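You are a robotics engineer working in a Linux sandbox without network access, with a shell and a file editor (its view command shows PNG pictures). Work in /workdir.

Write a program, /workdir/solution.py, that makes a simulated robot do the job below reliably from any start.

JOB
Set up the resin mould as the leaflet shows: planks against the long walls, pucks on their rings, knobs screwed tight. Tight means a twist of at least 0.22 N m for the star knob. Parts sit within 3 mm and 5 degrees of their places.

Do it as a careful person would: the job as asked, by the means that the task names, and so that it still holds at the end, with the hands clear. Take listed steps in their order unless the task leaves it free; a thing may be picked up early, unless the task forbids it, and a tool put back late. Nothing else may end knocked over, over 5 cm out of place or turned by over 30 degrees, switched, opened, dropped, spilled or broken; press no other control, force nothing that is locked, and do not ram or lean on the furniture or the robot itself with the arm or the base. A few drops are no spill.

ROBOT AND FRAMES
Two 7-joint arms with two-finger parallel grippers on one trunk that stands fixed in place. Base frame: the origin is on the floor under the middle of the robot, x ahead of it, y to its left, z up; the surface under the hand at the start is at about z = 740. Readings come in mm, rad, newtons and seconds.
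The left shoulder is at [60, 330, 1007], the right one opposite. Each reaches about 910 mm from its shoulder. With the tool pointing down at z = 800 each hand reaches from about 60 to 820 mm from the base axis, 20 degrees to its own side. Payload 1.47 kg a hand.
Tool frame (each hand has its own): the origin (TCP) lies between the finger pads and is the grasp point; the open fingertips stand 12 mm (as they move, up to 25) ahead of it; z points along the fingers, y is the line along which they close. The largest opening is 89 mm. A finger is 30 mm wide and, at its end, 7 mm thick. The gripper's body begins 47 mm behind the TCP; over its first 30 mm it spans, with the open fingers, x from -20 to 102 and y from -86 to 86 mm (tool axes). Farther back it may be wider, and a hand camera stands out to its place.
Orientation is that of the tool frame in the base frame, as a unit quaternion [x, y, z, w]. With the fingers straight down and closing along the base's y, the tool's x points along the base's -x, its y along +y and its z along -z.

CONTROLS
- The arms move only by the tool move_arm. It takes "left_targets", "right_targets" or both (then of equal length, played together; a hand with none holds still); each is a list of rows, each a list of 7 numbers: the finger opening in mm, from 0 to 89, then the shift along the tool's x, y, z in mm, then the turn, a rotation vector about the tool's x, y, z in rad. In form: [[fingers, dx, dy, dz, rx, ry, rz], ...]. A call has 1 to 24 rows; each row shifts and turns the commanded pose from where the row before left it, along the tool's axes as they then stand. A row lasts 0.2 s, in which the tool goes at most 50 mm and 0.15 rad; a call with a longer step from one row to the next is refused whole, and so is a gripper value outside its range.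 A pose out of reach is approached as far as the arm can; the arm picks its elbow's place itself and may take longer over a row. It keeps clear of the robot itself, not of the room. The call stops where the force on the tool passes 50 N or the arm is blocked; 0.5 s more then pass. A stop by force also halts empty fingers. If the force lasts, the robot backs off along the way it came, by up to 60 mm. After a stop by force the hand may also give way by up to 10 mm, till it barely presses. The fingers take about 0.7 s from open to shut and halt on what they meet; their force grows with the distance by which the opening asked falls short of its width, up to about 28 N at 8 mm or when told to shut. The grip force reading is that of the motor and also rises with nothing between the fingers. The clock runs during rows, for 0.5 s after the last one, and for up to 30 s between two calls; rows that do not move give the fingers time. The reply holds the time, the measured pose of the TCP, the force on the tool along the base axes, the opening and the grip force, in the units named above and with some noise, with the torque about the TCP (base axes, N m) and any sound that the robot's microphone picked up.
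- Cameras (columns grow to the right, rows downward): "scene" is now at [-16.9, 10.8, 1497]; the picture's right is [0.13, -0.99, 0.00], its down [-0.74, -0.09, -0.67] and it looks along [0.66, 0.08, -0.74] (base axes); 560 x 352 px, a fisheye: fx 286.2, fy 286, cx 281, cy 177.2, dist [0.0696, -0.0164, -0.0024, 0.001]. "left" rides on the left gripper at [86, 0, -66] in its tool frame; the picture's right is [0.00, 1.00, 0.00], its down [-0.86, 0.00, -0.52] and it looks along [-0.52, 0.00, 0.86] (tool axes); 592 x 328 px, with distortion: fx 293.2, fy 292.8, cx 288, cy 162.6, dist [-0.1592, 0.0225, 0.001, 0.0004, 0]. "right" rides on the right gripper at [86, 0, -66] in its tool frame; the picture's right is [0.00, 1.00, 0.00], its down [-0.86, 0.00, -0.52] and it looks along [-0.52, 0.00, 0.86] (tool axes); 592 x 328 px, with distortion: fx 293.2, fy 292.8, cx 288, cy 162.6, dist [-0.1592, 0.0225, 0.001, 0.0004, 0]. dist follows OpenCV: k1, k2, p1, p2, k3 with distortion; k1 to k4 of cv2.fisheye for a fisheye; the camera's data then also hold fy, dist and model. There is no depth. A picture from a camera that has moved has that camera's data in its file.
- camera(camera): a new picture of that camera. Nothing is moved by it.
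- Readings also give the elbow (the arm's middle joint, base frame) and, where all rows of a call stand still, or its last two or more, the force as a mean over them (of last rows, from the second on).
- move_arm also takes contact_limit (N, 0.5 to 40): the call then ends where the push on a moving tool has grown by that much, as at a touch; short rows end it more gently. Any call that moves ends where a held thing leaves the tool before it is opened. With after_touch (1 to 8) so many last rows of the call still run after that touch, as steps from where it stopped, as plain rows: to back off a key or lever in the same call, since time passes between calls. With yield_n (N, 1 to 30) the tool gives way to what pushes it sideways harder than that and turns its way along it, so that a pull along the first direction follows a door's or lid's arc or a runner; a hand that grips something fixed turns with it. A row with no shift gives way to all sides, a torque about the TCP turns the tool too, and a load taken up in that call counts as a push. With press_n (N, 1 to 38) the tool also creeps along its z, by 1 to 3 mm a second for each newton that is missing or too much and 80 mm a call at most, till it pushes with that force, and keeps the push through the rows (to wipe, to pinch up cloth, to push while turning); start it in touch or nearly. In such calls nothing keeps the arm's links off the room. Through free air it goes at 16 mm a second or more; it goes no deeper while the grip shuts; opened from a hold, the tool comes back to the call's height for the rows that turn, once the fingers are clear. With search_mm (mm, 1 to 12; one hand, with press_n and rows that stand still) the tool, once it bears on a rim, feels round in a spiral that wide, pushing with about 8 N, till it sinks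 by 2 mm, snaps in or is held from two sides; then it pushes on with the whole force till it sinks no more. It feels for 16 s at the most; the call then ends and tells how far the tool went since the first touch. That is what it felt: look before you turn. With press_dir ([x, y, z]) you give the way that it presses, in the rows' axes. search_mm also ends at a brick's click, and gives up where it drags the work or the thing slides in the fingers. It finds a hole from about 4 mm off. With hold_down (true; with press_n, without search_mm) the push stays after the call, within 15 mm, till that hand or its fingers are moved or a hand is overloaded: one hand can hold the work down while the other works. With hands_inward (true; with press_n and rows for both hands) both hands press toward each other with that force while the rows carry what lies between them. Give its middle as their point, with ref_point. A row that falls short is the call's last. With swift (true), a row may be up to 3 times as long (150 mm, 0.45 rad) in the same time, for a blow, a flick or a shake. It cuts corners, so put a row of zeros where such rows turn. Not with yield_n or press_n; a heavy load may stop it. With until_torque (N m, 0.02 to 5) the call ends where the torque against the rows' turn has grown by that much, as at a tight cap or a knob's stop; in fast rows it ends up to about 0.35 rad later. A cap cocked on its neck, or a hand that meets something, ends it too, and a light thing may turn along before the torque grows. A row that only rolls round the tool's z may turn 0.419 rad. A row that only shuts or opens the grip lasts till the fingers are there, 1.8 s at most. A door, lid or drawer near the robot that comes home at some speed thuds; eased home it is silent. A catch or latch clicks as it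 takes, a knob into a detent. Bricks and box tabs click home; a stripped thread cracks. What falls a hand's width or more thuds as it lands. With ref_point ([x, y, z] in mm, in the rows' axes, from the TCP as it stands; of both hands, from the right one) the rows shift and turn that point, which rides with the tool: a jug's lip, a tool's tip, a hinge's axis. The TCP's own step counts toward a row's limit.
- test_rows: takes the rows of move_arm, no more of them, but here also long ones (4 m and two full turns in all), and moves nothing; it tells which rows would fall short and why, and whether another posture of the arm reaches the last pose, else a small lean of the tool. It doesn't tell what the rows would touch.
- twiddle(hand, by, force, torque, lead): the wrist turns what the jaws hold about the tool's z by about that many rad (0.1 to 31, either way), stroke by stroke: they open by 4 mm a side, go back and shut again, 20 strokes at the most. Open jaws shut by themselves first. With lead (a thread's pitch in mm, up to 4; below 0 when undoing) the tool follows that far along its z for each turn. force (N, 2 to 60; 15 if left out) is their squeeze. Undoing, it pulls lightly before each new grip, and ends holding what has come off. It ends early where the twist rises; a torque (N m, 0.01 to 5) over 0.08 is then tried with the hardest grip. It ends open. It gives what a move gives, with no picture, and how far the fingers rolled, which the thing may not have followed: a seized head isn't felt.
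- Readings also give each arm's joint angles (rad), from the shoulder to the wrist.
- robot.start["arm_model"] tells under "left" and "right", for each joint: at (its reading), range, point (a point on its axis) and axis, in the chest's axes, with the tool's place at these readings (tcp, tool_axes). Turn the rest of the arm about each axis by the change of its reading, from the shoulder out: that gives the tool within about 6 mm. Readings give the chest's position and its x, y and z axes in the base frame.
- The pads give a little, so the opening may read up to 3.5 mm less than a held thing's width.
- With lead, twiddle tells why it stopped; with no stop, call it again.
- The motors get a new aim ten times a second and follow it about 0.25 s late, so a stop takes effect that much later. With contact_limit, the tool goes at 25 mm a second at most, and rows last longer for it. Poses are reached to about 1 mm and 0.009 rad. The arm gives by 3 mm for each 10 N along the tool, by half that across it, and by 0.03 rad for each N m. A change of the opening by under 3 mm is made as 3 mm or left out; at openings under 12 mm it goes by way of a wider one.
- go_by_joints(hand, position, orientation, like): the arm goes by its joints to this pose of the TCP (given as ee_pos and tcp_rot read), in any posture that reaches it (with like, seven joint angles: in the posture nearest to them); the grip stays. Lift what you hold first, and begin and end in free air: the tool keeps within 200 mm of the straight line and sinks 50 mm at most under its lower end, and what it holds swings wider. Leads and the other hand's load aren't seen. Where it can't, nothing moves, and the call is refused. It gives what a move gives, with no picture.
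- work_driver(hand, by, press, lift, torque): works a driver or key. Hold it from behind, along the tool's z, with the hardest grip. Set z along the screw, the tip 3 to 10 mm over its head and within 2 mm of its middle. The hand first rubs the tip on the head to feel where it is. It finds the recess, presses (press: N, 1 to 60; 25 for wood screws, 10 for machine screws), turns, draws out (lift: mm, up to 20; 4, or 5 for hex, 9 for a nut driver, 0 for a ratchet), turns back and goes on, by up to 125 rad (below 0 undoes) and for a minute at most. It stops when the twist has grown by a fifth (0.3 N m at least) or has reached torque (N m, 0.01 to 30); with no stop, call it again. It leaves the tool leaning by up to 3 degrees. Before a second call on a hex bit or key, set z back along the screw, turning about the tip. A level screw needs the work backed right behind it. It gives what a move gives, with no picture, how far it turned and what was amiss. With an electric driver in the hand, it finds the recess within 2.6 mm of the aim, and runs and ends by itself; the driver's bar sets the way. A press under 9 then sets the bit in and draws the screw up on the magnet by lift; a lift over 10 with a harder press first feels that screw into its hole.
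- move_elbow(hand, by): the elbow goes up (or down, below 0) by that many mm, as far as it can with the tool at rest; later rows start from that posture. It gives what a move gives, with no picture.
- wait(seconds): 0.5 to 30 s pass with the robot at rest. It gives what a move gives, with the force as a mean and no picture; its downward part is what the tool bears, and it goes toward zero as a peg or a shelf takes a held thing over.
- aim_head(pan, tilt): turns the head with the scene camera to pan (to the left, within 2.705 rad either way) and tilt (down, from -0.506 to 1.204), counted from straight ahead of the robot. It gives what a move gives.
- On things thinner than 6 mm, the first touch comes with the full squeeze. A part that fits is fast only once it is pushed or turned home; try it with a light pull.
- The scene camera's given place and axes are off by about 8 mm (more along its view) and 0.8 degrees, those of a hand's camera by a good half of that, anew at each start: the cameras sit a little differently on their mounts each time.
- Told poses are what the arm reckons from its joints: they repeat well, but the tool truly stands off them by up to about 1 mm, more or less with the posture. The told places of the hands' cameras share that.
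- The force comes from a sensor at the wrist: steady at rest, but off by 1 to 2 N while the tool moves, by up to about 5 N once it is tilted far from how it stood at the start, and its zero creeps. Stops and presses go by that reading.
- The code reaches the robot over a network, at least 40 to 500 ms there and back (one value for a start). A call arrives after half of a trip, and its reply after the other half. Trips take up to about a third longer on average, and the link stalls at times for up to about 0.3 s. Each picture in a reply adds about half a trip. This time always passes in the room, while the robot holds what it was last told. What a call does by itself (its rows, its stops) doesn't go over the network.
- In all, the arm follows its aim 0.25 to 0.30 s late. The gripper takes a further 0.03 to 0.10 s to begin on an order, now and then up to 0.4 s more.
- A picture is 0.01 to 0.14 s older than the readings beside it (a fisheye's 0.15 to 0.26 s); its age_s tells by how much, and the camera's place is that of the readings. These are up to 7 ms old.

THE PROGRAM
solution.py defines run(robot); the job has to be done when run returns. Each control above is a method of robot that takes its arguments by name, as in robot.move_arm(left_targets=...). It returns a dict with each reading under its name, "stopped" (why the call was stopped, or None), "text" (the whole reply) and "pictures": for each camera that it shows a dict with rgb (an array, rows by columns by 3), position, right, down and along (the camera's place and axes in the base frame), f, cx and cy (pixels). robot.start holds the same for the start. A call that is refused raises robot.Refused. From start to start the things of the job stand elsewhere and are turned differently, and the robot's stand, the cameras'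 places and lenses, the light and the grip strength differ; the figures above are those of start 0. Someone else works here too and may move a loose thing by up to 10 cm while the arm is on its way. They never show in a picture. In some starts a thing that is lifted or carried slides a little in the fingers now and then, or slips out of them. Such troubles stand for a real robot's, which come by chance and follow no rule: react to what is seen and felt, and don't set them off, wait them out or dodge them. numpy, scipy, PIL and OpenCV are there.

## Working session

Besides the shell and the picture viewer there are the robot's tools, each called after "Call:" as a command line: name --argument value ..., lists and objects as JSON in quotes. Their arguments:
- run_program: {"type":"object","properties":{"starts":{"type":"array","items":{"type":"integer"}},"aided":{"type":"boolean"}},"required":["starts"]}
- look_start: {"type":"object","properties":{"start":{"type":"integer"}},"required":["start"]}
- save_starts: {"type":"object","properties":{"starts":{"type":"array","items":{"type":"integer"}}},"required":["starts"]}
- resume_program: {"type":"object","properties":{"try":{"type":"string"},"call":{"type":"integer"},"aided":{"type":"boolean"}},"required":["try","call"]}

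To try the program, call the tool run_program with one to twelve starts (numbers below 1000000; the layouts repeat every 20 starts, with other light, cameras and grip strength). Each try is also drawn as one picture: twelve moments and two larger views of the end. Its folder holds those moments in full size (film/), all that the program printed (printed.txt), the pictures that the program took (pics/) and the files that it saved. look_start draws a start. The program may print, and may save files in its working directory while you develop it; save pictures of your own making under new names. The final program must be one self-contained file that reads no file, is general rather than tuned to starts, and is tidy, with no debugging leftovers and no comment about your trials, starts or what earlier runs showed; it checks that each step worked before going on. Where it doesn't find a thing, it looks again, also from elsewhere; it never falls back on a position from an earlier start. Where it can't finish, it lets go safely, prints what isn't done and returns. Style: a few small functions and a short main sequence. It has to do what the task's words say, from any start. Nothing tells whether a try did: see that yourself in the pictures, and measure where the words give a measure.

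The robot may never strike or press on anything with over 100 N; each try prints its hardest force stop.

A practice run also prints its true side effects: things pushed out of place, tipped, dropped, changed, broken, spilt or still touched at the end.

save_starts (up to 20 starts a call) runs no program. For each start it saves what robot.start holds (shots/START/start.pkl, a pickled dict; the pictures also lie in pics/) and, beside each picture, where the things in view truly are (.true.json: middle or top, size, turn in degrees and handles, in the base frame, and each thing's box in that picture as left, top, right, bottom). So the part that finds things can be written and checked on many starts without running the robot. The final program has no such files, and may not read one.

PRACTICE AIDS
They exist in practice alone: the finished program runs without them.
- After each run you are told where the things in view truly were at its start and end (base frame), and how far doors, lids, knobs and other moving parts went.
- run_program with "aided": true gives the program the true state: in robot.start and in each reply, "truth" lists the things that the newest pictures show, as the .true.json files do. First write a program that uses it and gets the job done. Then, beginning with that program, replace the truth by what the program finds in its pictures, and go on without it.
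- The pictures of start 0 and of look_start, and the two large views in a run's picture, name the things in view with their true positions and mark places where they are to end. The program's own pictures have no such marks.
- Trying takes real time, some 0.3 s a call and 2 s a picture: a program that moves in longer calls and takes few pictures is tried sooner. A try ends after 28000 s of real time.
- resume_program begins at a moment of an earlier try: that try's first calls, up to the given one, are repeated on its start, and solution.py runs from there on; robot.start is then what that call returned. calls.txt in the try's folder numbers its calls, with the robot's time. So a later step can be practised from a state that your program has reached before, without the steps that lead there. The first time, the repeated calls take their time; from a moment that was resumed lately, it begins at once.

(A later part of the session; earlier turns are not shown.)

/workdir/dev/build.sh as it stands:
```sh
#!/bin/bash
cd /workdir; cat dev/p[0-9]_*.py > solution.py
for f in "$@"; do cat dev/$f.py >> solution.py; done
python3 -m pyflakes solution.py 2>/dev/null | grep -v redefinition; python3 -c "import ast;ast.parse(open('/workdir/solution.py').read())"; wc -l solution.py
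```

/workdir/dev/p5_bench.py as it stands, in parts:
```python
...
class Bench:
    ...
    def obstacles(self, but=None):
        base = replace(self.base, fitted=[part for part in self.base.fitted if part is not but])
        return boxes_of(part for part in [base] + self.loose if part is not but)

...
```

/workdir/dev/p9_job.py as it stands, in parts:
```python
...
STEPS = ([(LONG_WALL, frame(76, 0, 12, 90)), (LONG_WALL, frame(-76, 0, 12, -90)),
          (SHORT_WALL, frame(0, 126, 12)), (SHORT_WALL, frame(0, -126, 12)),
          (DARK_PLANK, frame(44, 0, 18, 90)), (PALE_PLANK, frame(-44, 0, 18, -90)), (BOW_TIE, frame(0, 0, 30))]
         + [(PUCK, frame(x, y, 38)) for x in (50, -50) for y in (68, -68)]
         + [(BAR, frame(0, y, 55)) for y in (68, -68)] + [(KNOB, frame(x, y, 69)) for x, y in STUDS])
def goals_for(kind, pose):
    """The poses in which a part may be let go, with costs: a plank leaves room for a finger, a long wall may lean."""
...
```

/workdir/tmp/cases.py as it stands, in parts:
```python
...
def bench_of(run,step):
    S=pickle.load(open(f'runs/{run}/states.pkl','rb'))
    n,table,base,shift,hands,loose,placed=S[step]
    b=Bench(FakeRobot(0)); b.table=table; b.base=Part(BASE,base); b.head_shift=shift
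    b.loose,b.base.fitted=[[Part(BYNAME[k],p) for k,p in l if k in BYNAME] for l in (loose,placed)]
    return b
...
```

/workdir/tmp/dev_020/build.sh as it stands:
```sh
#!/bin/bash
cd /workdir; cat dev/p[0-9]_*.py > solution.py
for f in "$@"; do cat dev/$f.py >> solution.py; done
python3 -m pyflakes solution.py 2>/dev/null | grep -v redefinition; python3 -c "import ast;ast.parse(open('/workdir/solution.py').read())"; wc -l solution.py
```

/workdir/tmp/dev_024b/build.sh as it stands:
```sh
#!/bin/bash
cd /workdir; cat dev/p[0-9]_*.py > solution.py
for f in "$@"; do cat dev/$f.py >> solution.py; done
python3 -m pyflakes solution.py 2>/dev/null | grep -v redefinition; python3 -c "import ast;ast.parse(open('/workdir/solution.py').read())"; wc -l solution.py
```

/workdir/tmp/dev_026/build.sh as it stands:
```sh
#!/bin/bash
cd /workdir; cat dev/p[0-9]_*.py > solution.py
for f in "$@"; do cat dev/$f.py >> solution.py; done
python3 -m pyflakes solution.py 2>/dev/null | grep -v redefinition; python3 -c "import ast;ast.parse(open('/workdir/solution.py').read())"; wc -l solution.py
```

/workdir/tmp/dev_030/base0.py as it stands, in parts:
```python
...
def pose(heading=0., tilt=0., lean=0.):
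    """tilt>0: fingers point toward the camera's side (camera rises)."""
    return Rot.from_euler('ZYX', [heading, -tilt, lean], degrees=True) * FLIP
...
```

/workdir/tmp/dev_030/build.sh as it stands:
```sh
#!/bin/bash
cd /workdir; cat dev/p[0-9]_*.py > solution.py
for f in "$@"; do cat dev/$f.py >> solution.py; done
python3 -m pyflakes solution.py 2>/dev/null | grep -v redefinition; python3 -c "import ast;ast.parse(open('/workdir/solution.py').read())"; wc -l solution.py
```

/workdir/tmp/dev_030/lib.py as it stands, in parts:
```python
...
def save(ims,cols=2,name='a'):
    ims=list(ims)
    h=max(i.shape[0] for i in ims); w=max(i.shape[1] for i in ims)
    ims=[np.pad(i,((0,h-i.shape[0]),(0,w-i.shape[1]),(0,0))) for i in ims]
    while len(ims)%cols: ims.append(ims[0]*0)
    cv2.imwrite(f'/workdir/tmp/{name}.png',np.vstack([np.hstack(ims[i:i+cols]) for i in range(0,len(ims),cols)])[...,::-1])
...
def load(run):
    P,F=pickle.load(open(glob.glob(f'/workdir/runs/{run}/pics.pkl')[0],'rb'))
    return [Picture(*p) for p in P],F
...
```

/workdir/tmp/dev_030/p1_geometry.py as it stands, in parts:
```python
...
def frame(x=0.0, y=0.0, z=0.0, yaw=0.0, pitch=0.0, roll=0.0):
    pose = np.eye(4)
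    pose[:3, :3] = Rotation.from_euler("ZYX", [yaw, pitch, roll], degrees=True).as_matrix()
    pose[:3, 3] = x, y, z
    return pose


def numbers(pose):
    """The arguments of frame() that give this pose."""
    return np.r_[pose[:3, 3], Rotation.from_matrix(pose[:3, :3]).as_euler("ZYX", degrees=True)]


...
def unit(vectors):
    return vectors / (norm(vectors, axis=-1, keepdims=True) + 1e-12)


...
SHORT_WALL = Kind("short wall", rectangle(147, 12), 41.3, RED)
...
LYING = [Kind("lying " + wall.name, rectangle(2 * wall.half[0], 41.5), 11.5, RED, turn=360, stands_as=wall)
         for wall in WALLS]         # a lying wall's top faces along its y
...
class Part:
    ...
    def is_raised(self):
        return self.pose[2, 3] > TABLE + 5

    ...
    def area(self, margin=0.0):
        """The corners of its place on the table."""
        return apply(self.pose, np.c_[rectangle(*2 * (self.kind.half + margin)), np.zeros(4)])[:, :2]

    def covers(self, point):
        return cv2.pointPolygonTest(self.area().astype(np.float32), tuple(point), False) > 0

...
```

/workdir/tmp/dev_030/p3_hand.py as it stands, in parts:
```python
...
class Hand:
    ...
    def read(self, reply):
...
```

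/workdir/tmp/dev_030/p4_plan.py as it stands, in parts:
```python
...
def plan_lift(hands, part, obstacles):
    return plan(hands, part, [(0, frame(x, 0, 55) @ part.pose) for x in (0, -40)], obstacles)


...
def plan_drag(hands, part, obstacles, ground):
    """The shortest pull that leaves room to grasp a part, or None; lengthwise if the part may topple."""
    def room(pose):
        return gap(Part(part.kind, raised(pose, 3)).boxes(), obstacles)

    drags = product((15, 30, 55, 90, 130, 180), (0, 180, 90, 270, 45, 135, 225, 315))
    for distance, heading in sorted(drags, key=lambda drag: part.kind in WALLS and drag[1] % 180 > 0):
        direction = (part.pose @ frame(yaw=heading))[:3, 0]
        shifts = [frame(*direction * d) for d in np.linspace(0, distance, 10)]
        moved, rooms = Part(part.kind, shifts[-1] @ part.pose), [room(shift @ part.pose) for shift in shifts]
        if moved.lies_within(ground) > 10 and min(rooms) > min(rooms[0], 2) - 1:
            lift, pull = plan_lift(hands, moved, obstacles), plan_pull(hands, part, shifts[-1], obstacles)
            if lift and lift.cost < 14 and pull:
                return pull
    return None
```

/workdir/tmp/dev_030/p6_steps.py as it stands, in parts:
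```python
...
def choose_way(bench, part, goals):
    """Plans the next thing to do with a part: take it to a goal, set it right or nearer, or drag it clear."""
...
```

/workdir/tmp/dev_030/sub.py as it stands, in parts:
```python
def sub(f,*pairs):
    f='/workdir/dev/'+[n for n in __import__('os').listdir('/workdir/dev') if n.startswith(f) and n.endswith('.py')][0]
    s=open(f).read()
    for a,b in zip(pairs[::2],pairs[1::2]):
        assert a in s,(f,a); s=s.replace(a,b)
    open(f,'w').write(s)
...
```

```bash
cd /workdir; cat dev/p6_*.py dev/p7_*.py
```

```text
# ---------------------------------------------------------------- taking a part

HELD, SLID = np.array([0.8, 0.4, 0.3, 0.3, 0.2, 0.3]), np.array([1.5, 0.5, 3.5, 0.4, 2, 0.5])


def identify(bench, pictures, part, area):
    """Finds a part again in an area, and tells whether it is there. A wall's top falls away from where it stood."""
    found = bench.spot(pictures, area, part)
    if found:
        top = part.pose[:2, 1] if part.kind in LYING else (found.pose - part.pose)[:2, 3]
        backward = found.kind in LYING and found.pose[:2, 1] @ top < 0
        part.kind, part.pose = found.kind, found.pose @ frame(yaw=180 * backward)
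    return found is not None


def search(bench, part):
    """Looks for a part from high up on two sides: at its place, then over the mould and all over the table."""
    bench.phantoms.clear()
    places = [(x, y * side) for x, y in ((330, 150), (450, 450), (720, 400)) for side in (1, -1)]
    for x, y in [part.pose[:2, 3], bench.base.pose[:2, 3]] + places:
        hand = bench.hands[int(y < 0)]
        bench.park(bench.other(hand))
        pictures = [bench.view(hand, (x, y, TABLE), heading, distance=330) for heading in (-90, 90)]
        area = cv2.intersectConvexConvex(np.float32(rectangle(400, 400) + (x, y)), bench.table)[1]
        if area is not None and identify(bench, pictures, part, area[:, 0]):
            return
    bench.loose.remove(part)
    raise Trouble(f"no {part.kind.name} is in sight")


def look_at(bench, hand, part, above):
    """Measures a part and its neighbours from two places; a long part is also seen from over one of its ends."""
    ends = [frame(*shift * unit(above[:3, 0] * (1, 1, 0))) @ above for shift in (-130, 75)]
    sides = [frame(*shift * unit(above[:3, 1] * (1, 1, 0))) @ above for shift in (-50, 50)]
    pictures = []
    for pose in max(ends if part.kind.half[0] > 100 else sides, key=hand.slack), above:
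        bench.travel(hand, pose)
        pictures.append(hand.look())
    unsure = []
    for other in bench.loose:
        if other is not part and other.kind is not LEAFLET and gap(other.boxes(), part.boxes()) < 40:
            fit = refine(pictures, other, bench.obstacles(but=other))
            if fit.score > 0.6 and other.kind not in LYING:
                other.pose = fit.pose
            elif other.upright in WALLS:
                unsure.append(other)
    if not identify(bench, pictures, part, part.area(60)):
        bench.loose.remove(part)
        bench.phantoms.append(part)
        raise Trouble(f"the {part.kind.name} is not where it was seen")
    for wall in unsure:
        identify(bench, pictures, wall, wall.area(60))
    bench.loose = [other for other in bench.loose if other is part or not part.clashes_with(other)]


def choose_way(bench, part, goals):
    """Plans the next thing to do with a part: take it to a goal, set it right or nearer, or drag it clear."""
    hands, obstacles = bench.hands, bench.obstacles(but=part)
    if part.kind in LYING:
        goals = HANDOVERS
    elif part.kind in ROLLS:
        goals = [(i / 20, place @ ROLLS[part.kind]) for i, place in enumerate(bench.resting_places(part)[:48])]
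    way = plan_lift(hands, part, obstacles)
    if not way or bench.misses > 1:
        way = plan_drag(hands, part, obstacles, bench.base.area() if part.is_raised() else bench.table) or way
    if way and way.opening:
        way = plan(hands, part, goals, obstacles) or plan_with_rest(hands, part, goals, obstacles,
                                                                    bench.resting_places(part))
    if not way:
        raise Trouble(f"no way to take the {part.kind.name} to its place")
    return way


def approach(bench, part, goals):
    """Closes in on a part, looking at it until the plan holds."""
    way = choose_way(bench, part, goals)
    for _ in range(4):
        hand, expected = way.hand, part.pose
        bench.park(bench.other(hand))
        hand.grip = way.opening
        look_at(bench, hand, part, hover(way.start, way.grasp))
        way = choose_way(bench, part, goals)
        if way.hand is hand and norm((part.pose - expected)[:2, 3]) < 25:
            hand.grip = way.opening
            if bench.travel(hand, hover(way.start, way.grasp)):
                return way
            bench.park(hand)
    raise Trouble(f"the hand doesn't get over the {part.kind.name}")


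def drag(bench, way):
    """Presses the closed fingertips onto a part and draws it along."""
    hand, tips = way.hand, way.start @ way.grasp
    hand.set_fingers(0)
    hand.move(raised(tips, 35), step=20)
    hand.move(raised(tips, -3), step=2.5, contact_limit=3)
    hand.press([hand.pose] * 6)
    hand.press(hand.path(hand.pose, way.goal @ inv(way.start) @ hand.pose, step=8))
    hand.move(hover(way.goal, way.grasp), step=20)
    way.part.pose, bench.misses = way.goal @ inv(way.start) @ way.part.pose, 0


def close_on(way):
    """Goes the last bit to a part with care and grasps it."""
    hand, kind = way.hand, way.part.kind
    if hand.move(way.start @ way.grasp, step=5, contact_limit=4):
        raise Trouble(f"the fingers met something on their way to the {kind.name}")
    hand.set_fingers(0)
    if not -5 < hand.opening - width(kind, way.grasp) < 2.5:
        raise Trouble(f"the fingers missed the {kind.name}")
    x, _, z, _, pitch, _ = numbers(inv(way.start @ way.grasp) @ hand.pose)
    way.grasp, hand.way = way.grasp @ frame(x, 0, z, pitch=pitch), way


def pick_up(bench, way):
    hand, part = way.hand, way.part
    hand.move(raised(way.start, part.kind.height + 11) @ way.grasp)
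    bench.misses += 1
    close_on(way)
    bench.misses = 0
    if part.is_raised() and hand.move(raised(hand.pose, 10), step=2.5, contact_limit=8) and hand.opening > 5:
        hand.way = None
        raise Trouble(f"the {part.kind.name} is stuck")
    if hand.move(hover(way.start, way.grasp), step=20) or hand.opening < 5:
        raise Trouble(f"the {part.kind.name} slipped out")


def measure_grasp(way):
    """Looks how a part sits in the fingers: as it was grasped, unless the picture shows that it has slid down."""
    picture, part = way.hand.look(), way.part
    held = picture.hand @ inv(way.grasp)
    pose, share, _ = align([picture], Part(part.kind, held), HELD)
    slid_pose, slid_share, _ = align([picture], Part(part.kind, raised(held, -4)), SLID)
    if way.hand.opening < 5 or max(share, slid_share) < (0.3 if part.kind is KNOB else 0.5):
        raise Trouble(f"the {part.kind.name} is not in the fingers as it should be")
    part.pose = slid_pose if slid_share > share + 0.17 and slid_pose[2, 3] < held[2, 3] + 2 else pose
    way.grasp = inv(part.pose) @ picture.hand
    return picture


def carry(bench, way, pose):
    bench.travel(way.hand, pose, Part(way.part.kind, inv(way.grasp)).boxes())


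def let_go(way):
    way.hand.way, way.part.pose = None, way.goal
    way.hand.set_fingers(way.hand.opening + 6.5)
    way.hand.move(hover(way.goal, way.grasp), step=20)


def set_down(bench, way):
    carry(bench, way, hover(way.goal, way.grasp))
    way.hand.move(raised(way.goal, 20) @ way.grasp, step=20)
    way.hand.move(raised(way.goal, -4) @ way.grasp, step=2.5, contact_limit=2.5)
    let_go(way)


def put_aside(bench, way):
    """Sets a held part down where it came from, or else on a free place on the table."""
    part, obstacles = way.part, bench.obstacles(but=way.part)
    home = frame(*numbers(way.start)[:2], TABLE, numbers(way.start)[3])
    free = way.start[2, 3] < TABLE + 5 and gap(Part(part.kind, home).boxes(), obstacles) > 5
    for place in ([home] if free else []) + bench.resting_places(part, in_base=False):
        cost, way.goal = best_turn(way.hand, part.kind.turn, place, way.grasp, way.hand.opening + 7, obstacles)
        if cost < 14:
            return set_down(bench, way)
    raise Trouble(f"no place is free for the {part.kind.name}")


def roll_upright(bench, way):
    """Sets a fallen knob or puck down with the hand tilted so far that it rolls toward standing."""
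    set_down(bench, way)
    way.part.kind, way.part.pose = way.part.upright, way.goal @ inv(ROLLS[way.part.kind])


def stand_up(bench, way):
    """Hands a lying wall over to the other hand, which sets it down upright."""
    giver, taker, part = way.hand, bench.other(way.hand), way.part
    carry(bench, way, way.goal @ way.grasp)
    measure_grasp(way)
    ahead = frame(yaw=90 + 90 * giver.sign)
    pose = part.pose @ frame(z=6, roll=-90) @ frame(z=-21) @ ahead
    second = Plan(0, taker, Part(part.upright, pose), frame((ahead @ way.grasp)[0, 3] + 90, 0, 38), 34, pose, pose)
    taker.grip = second.opening
    bench.travel(taker, pose @ frame(z=150) @ second.grasp)
    taker.move(pose @ frame(z=40) @ second.grasp, step=20)
    close_on(second)
    opening = width(part.kind) + 12
    part.kind, second.part, giver.way = part.upright, part, None
    giver.set_fingers(opening)
    giver.move(giver.pose @ frame(z=120), step=20)
    bench.park(giver)
    put_aside(bench, second)


# ---------------------------------------------------------------- fitting a part

# For each kind: how high over its seat the close fit begins, the slant at which its end under the camera goes in
# first, how far short of its place and how deep that end goes in, and how far it then pushes on.
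FITS = {LONG_WALL: (6, 2, 2.5, 5, 0.8), SHORT_WALL: (42, 4, 1.8, 7, 1.2), PALE_PLANK: (36, 2, 4, 6, 1.0),
        DARK_PLANK: (36, 2, 4, 6, 1.0), BOW_TIE: (8, 5, 0.8, 4, 0), BAR: (26, 2, 0, 5, 0), KNOB: (12, 0, 0, 5, 0),
        PUCK: (0, 0, 0, 0, 0)}


def circling(middle, radius, count=16):
    """Poses that go round a pose in a widening circle and come back to it."""
    angles, radii = np.radians(np.arange(count) * 45), radius * np.linspace(0.5, 1, count)
    return [frame(r * np.cos(a), r * np.sin(a)) @ middle for r, a in zip(radii, angles)] + [middle]


def feel_in(hand, target, short):
    """Lowers a held part till it is little short of a pose, feeling round whenever it lands on a rim."""
    for radius in (1.3, 1.8, 2.5, None):
        stopped = hand.move(target, step=2.5, turn=0.6, contact_limit=2.5)
        height = hand.pose[2, 3] - target[2, 3]
        if not stopped or height < short:
            return True
        if radius:
            hand.follow(circling(frame(*target[:2, 3] - hand.pose[:2, 3], -1.2) @ hand.pose, radius))
    return False


def press_home(hand, target):
    """Presses a held part down to its seat, feeling round if it stays high."""
    if hand.pose[2, 3] > target[2, 3] + 10:
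        hand.move(raised(target, 8), step=4, contact_limit=8)
    for radius in (0, 1.3, 2.0, 2.6):
        hand.press(circling(hand.pose, radius, 16 if radius else 8))
        if hand.pose[2, 3] < target[2, 3] + 1:
            return
    if hand.pose[2, 3] > target[2, 3] + 4.5:
        raise Trouble("the part doesn't go home")


def centre_on(hand, target, tolerance):
    """Shifts the hand sideways till it is near enough to a pose."""
    for _ in range(4):
        error = (target - hand.pose)[:2, 3]
        if norm(error) > tolerance:
            hand.move(frame(*error) @ hand.pose)


def fit_in(way):
    """Lowers a held part into its place, one end first."""
    kind = way.part.kind
    entry, slant, short, dip, push = FITS[kind]
    lead = way.goal @ frame(yaw=0 if way.grasp[0, 0] > 0 else 180) @ frame(kind.half[0])

    def at(x, z, pitch):
        return lead @ frame(x, 0, z, pitch=pitch) @ inv(lead) @ way.goal @ way.grasp

    hand = way.hand
    hand.move(at(-short, entry + 5, slant), step=20)
    if not feel_in(hand, at(-short, entry - dip, slant), max(dip - 3, 2.5)):
        raise Trouble(f"the {kind.name} doesn't go in")
    if kind is PUCK:
        centre_on(hand, at(0, 0, 0), 0.6)
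    elif kind is not KNOB:
        hand.move(at(push, entry - dip, slant), step=1.5)
        feel_in(hand, at(push, entry - dip, 0), 1.2)
        hand.move(at(0, entry - dip, 0))
        press_home(hand, at(0, 0, 0))
    if kind is BOW_TIE:     # its ends push both planks back against their walls
        hand.follow([at(x, 0.5, 0) for x in (0, 1.3, 1.3, -1.3, -1.3, 0)])


def push_to_wall(bench, hand, start, goal):
    """Pushes a plank against its wall with the closed fingertips at the middle of its live edge."""
    def effort(tips):
        slack = min(hand.slack(goal @ tips), hand.slack(hover(goal, tips)))
        return 2 * max(0, 20 - slack) + abs(numbers(inv(hand.pose) @ goal @ tips)[3]) / 18 - 40 * tips[2, 2]

    tips = min((frame(0, 33) @ fingertips(12.5, heading, tilt) for heading in (0, 180) for tilt in TILTS), key=effort)
    begin = goal @ frame(0, apply(inv(goal), start[:3, 3])[1] + 2.5)
    hand.grip = 0.0
    if not bench.travel(hand, hover(begin, tips)):
        raise Trouble("the hand doesn't get over the plank")
    hand.move(raised(begin, 14) @ tips, step=20)
    if not feel_in(hand, begin @ tips, 3):
        raise Trouble("the fingers don't get in beside the plank")
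    hand.move(goal @ frame(0, -1.3) @ tips, step=2.5)
    hand.move(goal @ frame(0, 3) @ tips)
    hand.move(hover(goal @ frame(0, 3), tips), step=20)


def sits(bench, picture, part, place):
    """Whether a picture shows a part at its place. It is a trouble if it shows it there and not seated."""
    part.pose = bench.base.pose @ place
    if not bench.track_base(picture):
        return False
    seated, obstacles = Part(part.kind, bench.base.pose @ place), bench.obstacles(but=part)
    if part.kind is KNOB:       # it turns freely on its stud
        seated.pose = seated.pose @ frame(yaw=numbers(inv(seated.pose) @ refine([picture], seated, obstacles).pose)[3])
    spread = np.array([1, 0.25, 3, 0.1, 1.5, 0.3] if part.kind in WALLS else [2, 2, 0.5, 1, 0.3, 0.3])
    part.pose, share, _ = align([picture], seated, spread, obstacles)
    if share < (0.35 if part.kind is KNOB else 0.45):
        return False
    error = numbers(inv(seated.pose) @ part.pose)
    height = error[2] + np.radians(abs(error[4])) * part.kind.half[0]
    if norm(error[:2]) > 2.4 or abs(error[3]) > 4 or height > 4.3 or is_reversed([picture], part, obstacles):
        raise Trouble(f"the {part.kind.name} is not seated")
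    return True


def check(bench, hand, part, place):
    """Makes sure by sight that a part sits in its place. A wall is seen from the side, to tell its height."""
    if part.kind in WALLS:
        bench.travel(hand, frame(*-115 * unit(bench.base.pose[:2, :2] @ place[:2, 3]), 25) @ hand.pose)
    for _ in range(3):
        if sits(bench, hand.look(), part, place):
            bench.loose.remove(part)
            turn = numbers(inv(bench.base.pose @ place) @ part.pose)[3] if part.kind is KNOB else 0
            bench.base.fitted.append(Part(part.kind, place @ frame(yaw=turn)))
            return
        bench.travel(hand, frame(*40 * unit(hand.shoulder - hand.pose[:3, 3])) @ hand.pose)
    raise Trouble(f"the {part.kind.name} is not seen in its place")


def right_wall(bench, wall):
    """Looks whether a long wall has been left leaning outward, and draws its top back in if so."""
    hand, obstacles = bench.hands[int(bench.base.pose[1, 3] < 0)], bench.obstacles(but=wall)
    for _ in range(3):
        bench.park(bench.other(hand))
        picture = bench.view(hand, (bench.base.pose @ wall.pose)[:3, 3], 90 * hand.sign, distance=280)
        if not bench.track_base(picture):
            raise Trouble("the base is not where it was")
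        seated = Part(LONG_WALL, bench.base.pose @ wall.pose)
        pose = align([picture], seated, np.array([0.5, 0.5, 0.3, 0.1, 0.1, 5]), obstacles)[0]
        top = apply(pose - seated.pose, (0, 0, LONG_WALL.height)) * (1, 1, 0)
        if norm(top) < 3.5:
            return
        way = plan_pull(bench.hands, Part(LONG_WALL, frame(*top) @ seated.pose), frame(*-1.2 * top), obstacles)
        if way:
            hand = way.hand
            bench.park(bench.other(hand))
            bench.travel(hand, hover(way.start, way.grasp))
            drag(bench, way)
    raise Trouble("a long wall leans outward")
```

```bash
cd /workdir; cat dev/p8_*.py dev/p9_*.py; cat dev/dbg.py
```

```text
# ---------------------------------------------------------------- screwing

PITCH = 1.25
RUN_DOWN = 5.5 * 360        # the turn that leaves a knob just clear of its bar
TIGHT = 0.35                # N m
KNOB_OPENING = 46.0


def free_arc(hand, axis, grasp, obstacles):
    """Between which turns about a knob's axis the hand can hold it."""
    def free(yaw):
        at = axis @ frame(yaw=yaw) @ grasp
        return hand.slack(at) > 6 and abs(hand.twist(at)) < 140 and gap(at @ hand_boxes(KNOB_OPENING), obstacles) > 2

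    ends = [next((yaw for yaw in range(0, 240, 5) if not free(side * yaw)), 240) - 5 for side in (-1, 1)]
    return -ends[0], ends[1]


def swing(hand, axis, start, angle, step, lead=0.0, **options):
    """Turns the hand about an axis, on from a pose. Gives the angle that it went and whether it was stopped."""
    start, turns = inv(axis) @ start, np.linspace(0, angle, int(abs(angle) / step) + 2)[1:]
    poses = [axis @ frame(z=lead * turn / 360, yaw=turn) @ start for turn in turns]
    stopped = hand.follow(poses, swift=step > 8, **options)
    return angle / 2 + wrap(numbers(inv(axis) @ hand.pose @ inv(start))[3] - angle / 2), stopped


def twist_on(hand, axis):
    """The torque with which a knob resists being turned clockwise."""
    return hand.torque[2] + np.cross((hand.pose[:3, 3] - axis[:3, 3]) / 1000, hand.force)[2]


def stroke(hand, axis, angle, step):
    """Grips a knob and turns it clockwise. Gives the angle that it went and whether it is tight."""
    zero = twist_on(hand, axis)
    hand.set_fingers(0)
    if not -5 < hand.opening - width(KNOB) < 6:
        raise Trouble("the fingers missed the star knob")
    turned, stopped = swing(hand, axis, hand.pose, -angle, step, PITCH, until_torque=0.2)
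    for _ in range(15 if stopped else 0):
        turned += swing(hand, axis, hand.pose, -1.2, 2)[0]
        if twist_on(hand, axis) - zero > TIGHT:
            break
    tight = twist_on(hand, axis) - zero > TIGHT
    hand.set_fingers(KNOB_OPENING)
    return -turned, tight


def screw(way, angle, step, obstacles):
    """Turns the knob between the open fingers stroke by stroke, by an angle or till it is tight, which it tells."""
    hand, axis = way.hand, way.goal
    arcs = [(free_arc(hand, axis, grasp, obstacles), grasp) for _, grasp in grasps(KNOB)]
    (low, high), way.grasp = max(arcs, key=lambda arc: arc[0][1] - arc[0][0])
    if high - low < 65:
        raise Trouble("the hand has no room to turn the star knob")
    yaw, tight = 0.0, False
    hand.move(axis @ way.grasp, step=5)
    while angle > 3 and not tight:
        start = yaw + 60 * ((min(high, max(low + angle, yaw) + 59) - yaw) // 60)
        swing(hand, axis, way.goal @ way.grasp, start - yaw, 22)
        centre_on(hand, axis @ frame(yaw=start) @ way.grasp, 2.5)
        turned, tight = stroke(hand, axis, min(start - low, angle), step)
        yaw, angle = start - turned, angle - max(turned, 10)
        way.goal = axis @ frame(yaw=yaw)
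    return tight


def run_down(bench, way):
    """Screws a knob that the hand has set on its stud down to just over the bar."""
    hand = way.hand
    hand.move(raised(way.goal, 2) @ way.grasp, step=2, contact_limit=3)
    hand.way = None
    hand.set_fingers(KNOB_OPENING)
    screw(way, RUN_DOWN, 20, bench.obstacles(but=way.part))


def tighten(bench, knob):
    """Gives a knob on its stud two thirds of a turn at most, and tells whether it is tight."""
    pose, obstacles = bench.base.pose @ knob.pose, bench.obstacles(but=knob)
    way = plan(bench.hands, Part(KNOB, pose), [(0, pose @ frame(yaw=yaw)) for yaw in range(0, 60, 6)], obstacles)
    if not way:
        raise Trouble("a star knob is out of reach")
    hand, turn = way.hand, frame(yaw=60 * round(numbers(inv(pose) @ way.goal)[3] / 60))
    bench.park(bench.other(hand))
    hand.grip = KNOB_OPENING
    bench.travel(hand, hover(pose @ turn, way.grasp))
    if not bench.track_base(hand.look()):
        raise Trouble("the base is not where it was")
    way.goal = bench.base.pose @ knob.pose @ turn
    if hand.move(way.goal @ way.grasp, step=5, contact_limit=4):
        raise Trouble("the fingers met something on their way to the star knob")
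    tight = screw(way, 240, 2.5, obstacles)
    knob.pose = inv(bench.base.pose) @ way.goal
    hand.move(hover(way.goal, way.grasp), step=20)
    return tight


# ---------------------------------------------------------------- the job

TRIES = 12
FINGER_ROOM = {DARK_PLANK: 24, PALE_PLANK: 18}      # between a plank and its wall as it goes in
STEPS = ([(LONG_WALL, frame(76, 0, 12, 90)), (LONG_WALL, frame(-76, 0, 12, -90)),
          (SHORT_WALL, frame(0, 126, 12)), (SHORT_WALL, frame(0, -126, 12)),
          (DARK_PLANK, frame(44, 0, 18, 90)), (PALE_PLANK, frame(-44, 0, 18, -90)), (BOW_TIE, frame(0, 0, 30))]
         + [(PUCK, frame(x, y, 38)) for x in (50, -50) for y in (68, -68)]
         + [(BAR, frame(0, y, 55)) for y in (68, -68)] + [(KNOB, frame(x, y, 69)) for x, y in STUDS])


def goals_for(kind, pose):
    """The poses in which a part may be let go, with costs: a plank leaves room for a finger, a long wall may lean."""
    if kind in PLANKS:
        return [(0, pose @ frame(0, FINGER_ROOM[kind]))]
    if kind is LONG_WALL:
        return [(0, pose)] + [(0.75 * lean, leaned(pose, -lean, 3)) for lean in (4, 8)]
    return [(0, pose @ frame(yaw=yaw)) for yaw in ((0, 20, 40) if kind is KNOB else (0,))]


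def choose_part(bench, kind, goals):
    """The handiest part of a kind; one that lies astray in the mould comes first."""
    def effort(part):
        way = plan(bench.hands, part, goals, bench.obstacles(but=part))
        return not part.is_raised(), part.score < 0.55, way.cost if way else 1000 + norm(part.pose[:2, 3])

    bench.overview()
    bench.survey()
    if not any(part.upright is kind for part in bench.loose):
        bench.loose.append(Part(kind, frame(450, 0, TABLE)))
        search(bench, bench.loose[-1])
    return min((part for part in bench.loose if part.upright is kind), key=effort)


def fetch(bench, kind, goals):
    """Takes up a part in a grasp that reaches a goal, after freeing it, setting it upright or nearer if need be."""
    part = choose_part(bench, kind, goals)
    for _ in range(8):
        way = approach(bench, part, goals)
        if not way.opening:
            drag(bench, way)
            continue
        pick_up(bench, way)
        if not way.final:
            set_down(bench, way)
        elif part.kind is not kind:
            (stand_up if kind in WALLS else roll_upright)(bench, way)
        else:
            return way
    raise Trouble(f"the {kind.name} can't be taken as its place needs it")


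def do_step(bench, kind, place):
    way = fetch(bench, kind, goals_for(kind, bench.base.pose @ place))
    carry(bench, way, hover(way.goal, way.grasp))
    goal = inv(bench.base.pose) @ way.goal
    if not bench.track_base(measure_grasp(way)):
        raise Trouble("the base is not where it was")
    way.goal = bench.base.pose @ goal
    fit_in(way)
    if kind is KNOB:
        with suppress(Trouble):     # the check below tells if it is on its stud, and tightening makes up the turns
            run_down(bench, way)
        place = inv(bench.base.pose) @ way.goal
    let_go(way)
    if kind in PLANKS:
        push_to_wall(bench, way.hand, way.goal, way.goal @ frame(0, -FINGER_ROOM[kind]))
    check(bench, way.hand, way.part, place)
    bench.phantoms.clear()


def tighten_all(bench):
    """Tightens the knobs in turn, so that the bars come down evenly."""
    loose = [part for part in bench.base.fitted if part.kind is KNOB]
    for _ in range(14):
        loose = [knob for knob in loose if not persist(bench, tighten, knob)]
    if loose:
        raise Trouble(f"{len(loose)} of the star knobs don't get tight")


def free_hands(bench):
    """Lifts both hands clear, sets down what they still hold, and gives the parts that they have lost."""
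    lost = []
    for hand in sorted(bench.hands, key=lambda hand: bool(hand.way)):
        way, hand.way = hand.way, None
        hand.read(bench.robot.wait(seconds=1))
        if way and hand.opening < 5:
            lost.append(way.part)
            back = (way.start @ way.grasp - hand.pose)[:2, 3]       # the hand goes on a little before it stops
            x, y, _, yaw, _, _ = numbers(frame(*unit(back) * min(norm(back), 80)) @ hand.pose @ inv(way.grasp))
            way.part.pose, way = frame(x, y, TABLE + bench.base.covers((x, y)) * BASE.height, yaw), None
        if not way and hand.opening > hand.grip + 3:
            hand.set_fingers(min(hand.opening + 7, 89))
        hand.way = way
        hand.move(raised(hand.pose, max(0, TABLE + CARRY + 40 - hand.pose[2, 3])), step=20)
        if way:
            put_aside(bench, way)
    return lost


def recover(bench):
    """Gets the hands free, and finds the base and any lost part again."""
    lost = free_hands(bench)
    bench.overview()
    if bench.base:
        bench.track_base(bench.scene, range(-80, 81, 40))
    for part in lost:
        search(bench, part)


def persist(bench, action, *arguments):
    """Tries a step till it works."""
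    for attempt in range(TRIES):
        try:
            if attempt:
                recover(bench)
            return action(bench, *arguments)
        except (Trouble, bench.robot.Refused):
            if attempt == TRIES - 1:
                raise


def run(robot):
    bench = Bench(robot)
    try:
        persist(bench, Bench.get_ready)
        for kind, place in STEPS:
            persist(bench, do_step, kind, place)
        for wall in bench.base.fitted[:2]:
            persist(bench, right_wall, wall)
        tighten_all(bench)
    except (Trouble, robot.Refused) as trouble:
        left = [kind.name for kind, _ in STEPS[len(bench.base.fitted) if bench.base else 0:]]
        print(f"Stopped: {trouble}. Not done: {', '.join(left + ['tightening the star knobs'])}.")
    with suppress(Trouble, robot.Refused):
        free_hands(bench)
        bench.overview()


# ---- development logging
import pickle, traceback
np.set_printoptions(suppress=True, precision=1, linewidth=200, floatmode='maxprec')
_log = open('log.txt', 'w'); _truth = []; _seen = []; _pics = []; _fits = []; _B = []; _calls = [0]
def log(*a):
    _log.write(' '.join(str(x) for x in a) + '\n'); _log.flush()
def _rel(p):
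    return numbers(inv(_B[0].base.pose) @ p) if _B and _B[0].base else numbers(p)
_binit = Bench.__init__
def _bi(self, robot): _binit(self, robot); _B[:] = [self]
Bench.__init__ = _bi
_follow = Hand.follow
def _f(self, poses, **o):
    r = _follow(self, poses, **o); a, b = _rel(poses[-1]), _rel(self.pose); e = b - a; e[3] = wrap(e[3])
    log(' ', _calls[0], self.side[0], len(poses), a, 'err', e, 'F', self.force, 'T', (self.torque * 100).round(), 'w', self.opening, (r or '')[:25], self.joints if not o and norm(e[:3]) > 4 else '')
    return r
Hand.follow = _f
_pinit = Picture.__init__
def _pi(self, data, pose, hand=None, opening=0.0):
    _pinit(self, data, pose, hand, opening); self.n = len(_pics); _pics.append([data, pose, hand, opening])
Picture.__init__ = _pi
_align = align
def align(pictures, part, spread, boxes=(), mount=np.zeros(6)):
    r = _align(pictures, part, spread, boxes, mount)
    if not _quiet: log('   align', pictures[-1].n, part.kind.name, numbers(inv(part.pose) @ r[0]), round(r[1], 2), numbers(r[2]) if mount.any() else '')
    _fits.append((pictures[-1].n, part.kind.name, part.pose, r[0], spread, list(boxes), r[1], [(p.kind.name, p.pose) for p in part.fitted]))
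    return r
_choose = choose_way
def choose_way(bench, part, goals):
    w = _choose(bench, part, goals)
    log('  way', w.hand.side, 'cost %.1f' % w.cost, 'grasp', numbers(w.grasp), 'goal', _rel(w.goal), 'slack %.0f %.0f' % (w.hand.slack(w.start @ w.grasp), w.hand.slack(w.goal @ w.grasp)), w.opening, w.final)
    return w
_step = do_step
def do_step(bench, kind, place, *a):
    log('STEP', len(bench.base.fitted) + 1, kind.name, numbers(place)[:2], 'call', _calls[0], 'base', numbers(bench.base.pose)[[0, 1, 3]])
    _save(bench, len(bench.base.fitted) + 1)
    return _step(bench, kind, place, *a)
_tighten = tighten
def _save(bench, key):
    _states[key] = (_calls[0], bench.table, bench.base.pose, bench.head_shift, [(h.given_mount, h.mount, h.grip, h.shoulder) for h in bench.hands],
        [(p.kind.name, p.pose) for p in bench.loose], [(p.kind.name, p.pose) for p in bench.base.fitted])
def tighten(bench, knob):
    n = max(list(_states) + [17]) + 1
    log('STEP', n, 'tighten', numbers(knob.pose)[[0, 1, 3]], 'call', _calls[0], 'base', numbers(bench.base.pose)[[0, 1, 3]]); _save(bench, n)
    return _tighten(bench, knob)
_tinit = Trouble.__init__
def _ti(self, *a): _tinit(self, *a); log('TROUBLE', a[0]); print(len(_B[0].base.fitted) + 1 if _B and _B[0].base else 0, a[0])
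Trouble.__init__ = _ti
_refine = refine
def refine(pictures, part, boxes, aslant=False):
    global _quiet
    _quiet = True; r = _refine(pictures, part, boxes, aslant); _quiet = False
    log('   refine', pictures[-1].n, r.kind.name, _rel(r.pose)[:6 if aslant else 4], "moved", numbers(inv(part.pose) @ r.pose)[[0, 1, 3]], round(r.score, 2)); return r
_sits = sits
def sits(bench, picture, part, place):
    r = _sits(bench, picture, part, place); log('check', part.kind.name, numbers(inv(bench.base.pose @ place) @ part.pose), round(_fits[-1][6], 2)); return r
_stroke = stroke
def stroke(hand, axis, angle, step):
    r = _stroke(hand, axis, angle, step); log('turned', round(r[0]), 'of', round(angle), r[1]); return r
_track = Bench.track_base
def _tb(self, picture, *a):
    global _quiet
    before = self.base.pose; _quiet = True; n = len(_fits); r = _track(self, picture, *a); _quiet = False
    log('   base', picture.n, numbers(inv(before) @ self.base.pose)[[0, 1, 3]], round(_fits[n][6], 2), round(max(f[6] for f in _fits[n:]), 2), r); del _fits[n + 1:]; return r
Bench.track_base = _tb
for _n in ('drag', 'stand_up', 'roll_upright', 'put_aside', 'recover', 'search', 'right_wall'):
    def _w(*a, _f=globals()[_n], _n=_n):
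        log('DO', _n); return _f(*a)
    globals()[_n] = _w
_quiet = False
EXPERIMENT = None; _states = {}; _RESUME = None
def _restore(self, robot):
    n, table, base, shift, hands, loose, placed = _RESUME
    by = {k.name: k for k in list(HOLDS) + [LEAFLET]}
    self.phantoms = []; self.misses = 0; self.scene = None; self.robot, self.table, self.base, self.head_shift = robot, table, Part(BASE, base), shift
    self.loose, self.base.fitted = [[Part(by[k], p) for k, p in l] for l in (loose, placed)]
    self.hands = []; r = robot.wait(seconds=0.5); _calls[0] = n + 1
    for side, (a, b, c, d) in zip(('left', 'right'), hands):
        h = Hand.__new__(Hand); h.robot, h.side, h.sign, h.given_mount, h.mount, h.grip, h.shoulder = robot, side, 1 if side == 'left' else -1, a, b, c, d
        h.way = None; h.read(r); self.hands.append(h)
    _B[:] = [self]; del STEPS[:len(placed)]
class _Proxy:
    def __init__(s, r): s._r = r; s.start = r.start; s.Refused = r.Refused; s.last = r.start
    def __getattr__(s, k):
        f = getattr(s._r, k)
        def g(**kw):
            _calls[0] += 1
            try: r = f(**kw)
            except s.Refused as e: log('TROUBLE refused', k, e); print('refused', e); raise
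            if 'time_s' in r: s.last = r
            if 'sound' in r or 'heard' in r.get('text', ''): log('   SOUND', r.get('sound'), [l for l in r['text'].split('\n') if 'sound' in l or 'heard' in l])
            if k == 'camera' and r.get('truth') and _B and _B[0].base:
                _truth.append((len(_pics), r['truth']))
                for t in r['truth']:
                    if kw['camera'] == 'scene' and not any(u['name'] == t['name'] and norm(np.subtract(u['centre'], t['centre'])) < 4 and abs(u['tilt'] - t['tilt']) < 4 for u in _seen):
                        if _seen and len(_truth) > 1 and not any(u['name'] == t['name'] for u in _seen) + 0: pass
                        log('TRUE', t['name'], t['centre'], t['yaw'], 'tilt', t['tilt'], 'rel', _rel(frame(*t['centre']))[:3].round()) if len(_truth) > 13 else 0
                        _seen.append(t)
            return r
        return g
_run = run
def run(robot):
    p = _Proxy(robot)
    if _RESUME: Bench.__init__ = _restore; Bench.get_ready = lambda s: None
    try:
        _run(p)
        if EXPERIMENT: EXPERIMENT(_B[0])
    except Exception as e:
        log(traceback.format_exc()); print('EXC', repr(e))
    finally:
        print('calls', _calls[0], 'time', p.last.get('time_s'))
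        pickle.dump((_pics, _fits), open('pics.pkl', 'wb')); pickle.dump(_states, open('states.pkl', 'wb')); pickle.dump(_truth, open('truth.pkl', 'wb'))
```

```bash
cd /workdir; cat tmp/cases.py; cat dev/lib.py; cat dev/sub.py; grep -n "no way" -B12 runs/*031_start142*/log.txt 2>/dev/null | cut -c1-200 | head -60; ls runs | tail -12
```

```text
exec(open('dev/lib.py').read())
import re
def bench_of(run,step):
    S=pickle.load(open(f'runs/{run}/states.pkl','rb'))
    n,table,base,shift,hands,loose,placed=S[step]
    b=Bench(FakeRobot(0)); b.table=table; b.base=Part(BASE,base); b.head_shift=shift
    b.loose,b.base.fitted=[[Part(BYNAME[k],p) for k,p in l if k in BYNAME] for l in (loose,placed)]
    return b
def crop(p,pt,r=45,s=3):
    u=p.project(np.array([pt],float))[0]
    M=np.array([[s,0,s*(r-u[0])],[0,s,s*(r-u[1])]],float)
    return cv2.warpAffine(p.data['rgb'],M,(2*r*s,2*r*s),flags=cv2.INTER_CUBIC)
import pickle,glob,time,sys
for f in sorted(glob.glob('/workdir/dev/p[0-9]_*.py')): exec(compile(open(f).read(),f,'exec'))
np.set_printoptions(suppress=True,precision=2,linewidth=200)
def draw(pic,parts,scale=2,boxes=(),col=(255,0,255)):
    im=cv2.resize(pic.data['rgb'],None,fx=scale,fy=scale,interpolation=cv2.INTER_CUBIC)
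    for p in parts:
        P,_=visible_edges(pic,p,boxes)
        if len(P):
            for u in (pic.project(apply(p.pose,P))+.5)*scale-.5: im[int(round(u[1])),int(round(u[0]))]=col
    return im
def save(ims,cols=2,name='a'):
    ims=list(ims)
    h=max(i.shape[0] for i in ims); w=max(i.shape[1] for i in ims)
    ims=[np.pad(i,((0,h-i.shape[0]),(0,w-i.shape[1]),(0,0))) for i in ims]
    while len(ims)%cols: ims.append(ims[0]*0)
    cv2.imwrite(f'/workdir/tmp/{name}.png',np.vstack([np.hstack(ims[i:i+cols]) for i in range(0,len(ims),cols)])[...,::-1])
BYNAME={k.name:k for k in list(globals().values()) +list(HOLDS) if isinstance(k,Kind)}
def known_of(s):
    table,k=pickle.load(open(f'/workdir/tmp/known{s}.pkl','rb'))
    return table,[Part(BYNAME[n],p) for n,p in k]
class FakeRobot:
    def __init__(s,n=0): s.start=pickle.load(open(f'/workdir/shots/{n}/start.pkl','rb'))
def load(run):
    P,F=pickle.load(open(glob.glob(f'/workdir/runs/{run}/pics.pkl')[0],'rb'))
    return [Picture(*p) for p in P],F
def show(run,ns,scale=1.5,cols=2,crop=None,before=False):
    P,F=load(run); ims=[]
    for n in ns:
        im=cv2.resize(P[n].data['rgb'],None,fx=scale,fy=scale,interpolation=cv2.INTER_CUBIC)
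        for f in F:
            if f[0]==n:
                for pose,col in ([(f[2],(0,255,255))] if before else [])+[(f[3],(255,0,255) if BYNAME[f[1]] is BASE else (255,255,0))]:
                    p=Part(BYNAME[f[1]],pose,fitted=[Part(BYNAME[a],b) for a,b in (f[7] if len(f)>7 else [])]); Q,_=visible_edges(P[n],p,f[5])
                    if len(Q):
                        for u in (P[n].project(apply(p.pose,Q))+.5)*scale-.5: cv2.circle(im,(int(round(u[0])),int(round(u[1]))),0 if scale<2 else 1,col,-1)
        if crop: im=im[:,int(crop[0]*scale):int(crop[1]*scale)]
        ims.append(im)
    save(ims,cols)
def sub(f,*pairs):
    f='/workdir/dev/'+[n for n in __import__('os').listdir('/workdir/dev') if n.startswith(f) and n.endswith('.py')][0]
    s=open(f).read()
    for a,b in zip(pairs[::2],pairs[1::2]):
        assert a in s,(f,a); s=s.replace(a,b)
    open(f,'w').write(s)
def between(f,a,b,new):
    f='/workdir/dev/'+[n for n in __import__('os').listdir('/workdir/dev') if n.startswith(f) and n.endswith('.py')][0]
    s=open(f).read(); i=s.index(a); j=s.index(b,i+1) if b else len(s)
    open(f,'w').write(s[:i]+new+s[j:])
222-TRUE short mould wall [609.0, -118.0, 754.0] -6.0 tilt 64 rel [ -64. -181.   14.]
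223-   base 43 [-0.   0.1  0. ] 0.76 0.76 True
224-DO search
225-  232 r 12 [ -24.  -245.1  217.9  -62.6    0.    -0. ] err [-0.6 -0.5  0.4 -0.  -0.1 -0.2] F [-0.6  0.4 -0.3] T [ -6. -11.   1.] w 0.0  
226-  235 r 24 [ -98.1 -108.2  217.9  117.4   -0.     0. ] err [ 0.3  0.1 -0.1 -0.2  0.2 -0.1] F [-0.5  0.1 -0.4] T [ -4. -10.   0.] w 0.0  
227-   refine 45 short wall [ -62.3 -175.8    0.     0.2] moved [-1.2  0.8  0.8] 0.19
228-   refine 45 short wall [ -62.4 -177.3    0.   178.1] moved [-0.5 -1.5 -1.3] 0.24
229-   refine 45 lying short wall [ -62.2 -182.1    0.    -0.1] moved [ 0.9 -5.3  0.1] 0.75
230-   refine 45 lying short wall [ -62.  -185.5   18.   179.8] moved [  -3.7   -1.1 -180. ] 0.49
231-   refine 45 lying short wall [ -62.2 -178.8    8.9   -0.1   -0.    25.6] moved [-4.   5.6  0.2] 0.97
232-STEP 3 short wall [  0. 126.] call 237 base [691.1  55.5  -6. ]
233-  238 r 20 [-288.8 -609.1  260.   -29.     0.    -0. ] err [ 2.  -0.7 -0.6  0.1  0.1  0.2] F [-0.6 -0.1 -0.5] T [ -3. -11.  -1.] w 0.0  
234:TROUBLE no way to take the lying short wall to its place
235-DO recover
236-  243 l 1 [-397.   425.1  258.3   40.8    0.1   -0.3] err [-0.1  1.2 -0.2  0.  -0.  -0. ] F [-0.6  0.1  0.7] T [-1. -9.  1.] w 0.0  
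237-  245 r 1 [-288.9 -609.2  260.2  -28.8    0.     0.1] err [0. 0. 0. 0. 0. 0.] F [-0.7  0.2 -0.2] T [ -5. -12.   1.] w 0.0  
238-   base 47 [-0. -0. -0.] 0.77 0.77 True
239-STEP 3 short wall [  0. 126.] call 247 base [691.1  55.4  -6.1]
240:TROUBLE no way to take the lying short wall to its place
241-DO recover
242-  251 l 1 [-397.4  426.2  258.1   40.9    0.1   -0.3] err [ 0.  -0.1 -0.  -0.  -0.   0. ] F [-0.8  0.2  0.6] T [ -3. -12.   0.] w 0.0  
243-  253 r 1 [-288.6 -609.4  260.2  -28.8    0.     0.1] err [0. 0. 0. 0. 0. 0.] F [-0.7  0.2 -0.1] T [ -4. -12.   1.] w 0.0  
244-   base 49 [0. 0. 0.] 0.75 0.76 True
245-STEP 3 short wall [  0. 126.] call 255 base [691.1  55.5  -6. ]
246:TROUBLE no way to take the lying short wall to its place
247-DO recover
248-  259 l 1 [-397.3  426.2  258.1   40.8    0.1   -0.3] err [-0.   0.1  0.  -0.  -0.   0. ] F [-0.7  0.1  0.6] T [ -1. -11.   1.] w 0.0  
249-  261 r 1 [-288.7 -609.4  260.2  -28.8    0.     0.1] err [ 0.  0.  0.  0. -0.  0.] F [-0.5  0.2 -0.2] T [-5. -9.  1.] w 0.0  
250-   base 51 [ 0.  -0.1  0. ] 0.75 0.75 True
251-STEP 3 short wall [  0. 126.] call 263 base [691.1  55.4  -6. ]
252:TROUBLE no way to take the lying short wall to its place
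253-DO recover
254-  267 l 1 [-397.2  426.4  258.1   40.8    0.1   -0.3] err [ 0.  0.  0.  0.  0. -0.] F [-0.7 -0.1  0.6] T [  1. -10.   0.] w 0.0  
255-  269 r 1 [-288.8 -609.2  260.2  -28.8    0.     0.1] err [0. 0. 0. 0. 0. 0.] F [-0.7  0.1 -0.1] T [ -3. -12.   1.] w 0.0  
256-   base 53 [ 0. -0.  0.] 0.75 0.76 True
257-STEP 3 short wall [  0. 126.] call 271 base [691.1  55.4  -6. ]
258:TROUBLE no way to take the lying short wall to its place
259-DO recover
260-  275 l 1 [-397.2  426.5  258.1   40.8    0.1   -0.3] err [ 0.  0.  0. -0.  0. -0.] F [-0.9  0.   0.6] T [  0. -14.   0.] w 0.0  
261-  277 r 1 [-288.9 -609.2  260.2  -28.8    0.     0.1] err [ 0.  0.  0.  0.  0. -0.] F [-0.8  0.2 -0.3] T [ -5. -14.   1.] w 0.0  
262-   base 55 [-0.  0.  0.] 0.76 0.76 True
263-STEP 3 short wall [  0. 126.] call 279 base [691.1  55.4  -6. ]
264:TROUBLE no way to take the lying short wall to its place
265-DO recover
266-  283 l 1 [-397.1  426.3  258.1   40.8    0.1   -0.3] err [-0.   0.1  0.   0.  -0.  -0. ] F [-0.8  0.2  0.5] T [ -2. -12.   1.] w 0.0  
267-  285 r 1 [-288.9 -609.2  260.2  -28.8    0.     0.1] err [ 0.  0.  0.  0.  0. -0.] F [-1.   0.2 -0.1] T [ -5. -17.   1.] w 0.0  
268-   base 57 [-0.   0.1 -0. ] 0.77 0.78 True
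269-STEP 3 short wall [  0. 126.] call 287 base [691.1  55.5  -6. ]
270:TROUBLE no way to take the lying short wall to its place
271-DO recover
272-  291 l 1 [-397.2  426.3  258.1   40.8    0.1   -0.3] err [ 0.  -0.1 -0.  -0.  -0.  -0. ] F [-0.8  0.1  0.6] T [ -2. -12.   1.] w 0.0  
273-  293 r 1 [-288.7 -609.4  260.2  -28.8    0.     0.1] err [0. 0. 0. 0. 0. 0.] F [-0.7  0.3 -0.2] T [ -7. -13.   2.] w 0.0  
274-   base 59 [ 0. -0.  0.] 0.77 0.78 True
275-STEP 3 short wall [  0. 126.] call 295 base [691.1  55.5  -6. ]
276:TROUBLE no way to take the lying short wall to its place
277-DO recover
278-  299 l 1 [-397.2  426.4  258.1   40.8    0.1   -0.3] err [ 0.  0.  0.  0. -0. -0.] F [-1.   0.   0.6] T [  0. -16.   1.] w 0.0  
279-  301 r 1 [-288.9 -609.3  260.2  -28.8    0.     0.1] err [ 0.  0.  0. -0.  0.  0.] F [-0.8  0.4 -0.2] T [ -8. -14.   2.] w 0.0  
280-   base 61 [-0.  0.  0.] 0.76 0.77 True
281-STEP 3 short wall [  0. 126.] call 303 base [691.1  55.5  -6. ]
030_start87
030_start88
031_start101
031_start102
031_start109
031_start111
031_start119
031_start121
031_start122
031_start131
031_start142
031_start82
```

```bash
cd /workdir; cat > tmp/t1.py <<'E'
exec(open('dev/sub.py').read())
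sub('p6',"""        way = plan_drag(hands, part, obstacles, bench.base.area() if part.is_raised() else bench.table) or way
""","""        ground = bench.base.area() if bench.base.covers(part.pose[:2, 3]) else bench.table
        way = plan_drag(hands, part, obstacles, ground) or way
""")
sub('p4',"""        direction = (part.pose @ frame(yaw=heading))[:3, 0]
""","""        direction = unit((part.pose @ frame(yaw=heading))[:3, 0] * (1, 1, 0))
""")
E
python3 tmp/t1.py
cat > tmp/t2.py <<'E'
exec(open('tmp/cases.py').read())
run='031_start142'
S=pickle.load(open(f'runs/{run}/states.pkl','rb'))
b=bench_of(run,3)
for h,s in zip(b.hands,S[3][4]): h.shoulder=s[3]
for p in b.loose: print(p.kind.name,numbers(inv(b.base.pose)@p.pose))
part=[p for p in b.loose if p.kind in LYING][0]
print('lift',plan_lift(b.hands,part,b.obstacles(but=part)))
try:
    w=choose_way(b,part,goals_for(SHORT_WALL,b.base.pose@STEPS[2][1]))
    print(w.hand.side,w.cost,w.opening,numbers(inv(b.base.pose)@w.start),numbers(inv(b.base.pose)@w.goal))
except Trouble as e: print(e)
P,F=load(run)
save([P[44].data['rgb'],P[45].data['rgb']])
E
python3 tmp/t2.py
```

```text
lying short wall [ -62.15 -178.89    8.95  179.93    0.04  -25.57]
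short wall [  47.61 -462.08   -0.    147.52   -0.      0.  ]
pale plank [  9.79 354.45   0.    -0.92   0.     0.  ]
dark plank [ 27.04 476.94  -0.    -3.1    0.    -0.  ]
clamp bar [ -15.07 -296.74    0.      6.02    0.      0.  ]
clamp bar [  39.4  -212.57   -0.      6.02    0.      0.  ]
leaflet [208.48  43.57  -0.    87.73   0.     0.  ]
bow tie [-155.29 -368.84    0.      6.02    0.      0.  ]
puck [-186.76   44.14    0.      6.02    0.      0.  ]
puck [-199.    -11.45    0.      6.02    0.      0.  ]
puck [-201.38  154.21    0.      6.02    0.      0.  ]
puck [-180.17   96.11    0.      6.02    0.      0.  ]
star knob [-165.23  -74.26    0.     21.02    0.      0.  ]
star knob [-215.92 -251.55    0.     51.02    0.      0.  ]
star knob [-149.5  -223.43    0.     21.02    0.      0.  ]
star knob [-204.16 -162.83    0.     21.02    0.      0.  ]
lift None
no way to take the lying short wall to its place
```

```bash
cd /workdir; dev/build.sh dbg
```

```text
1647 solution.py
```

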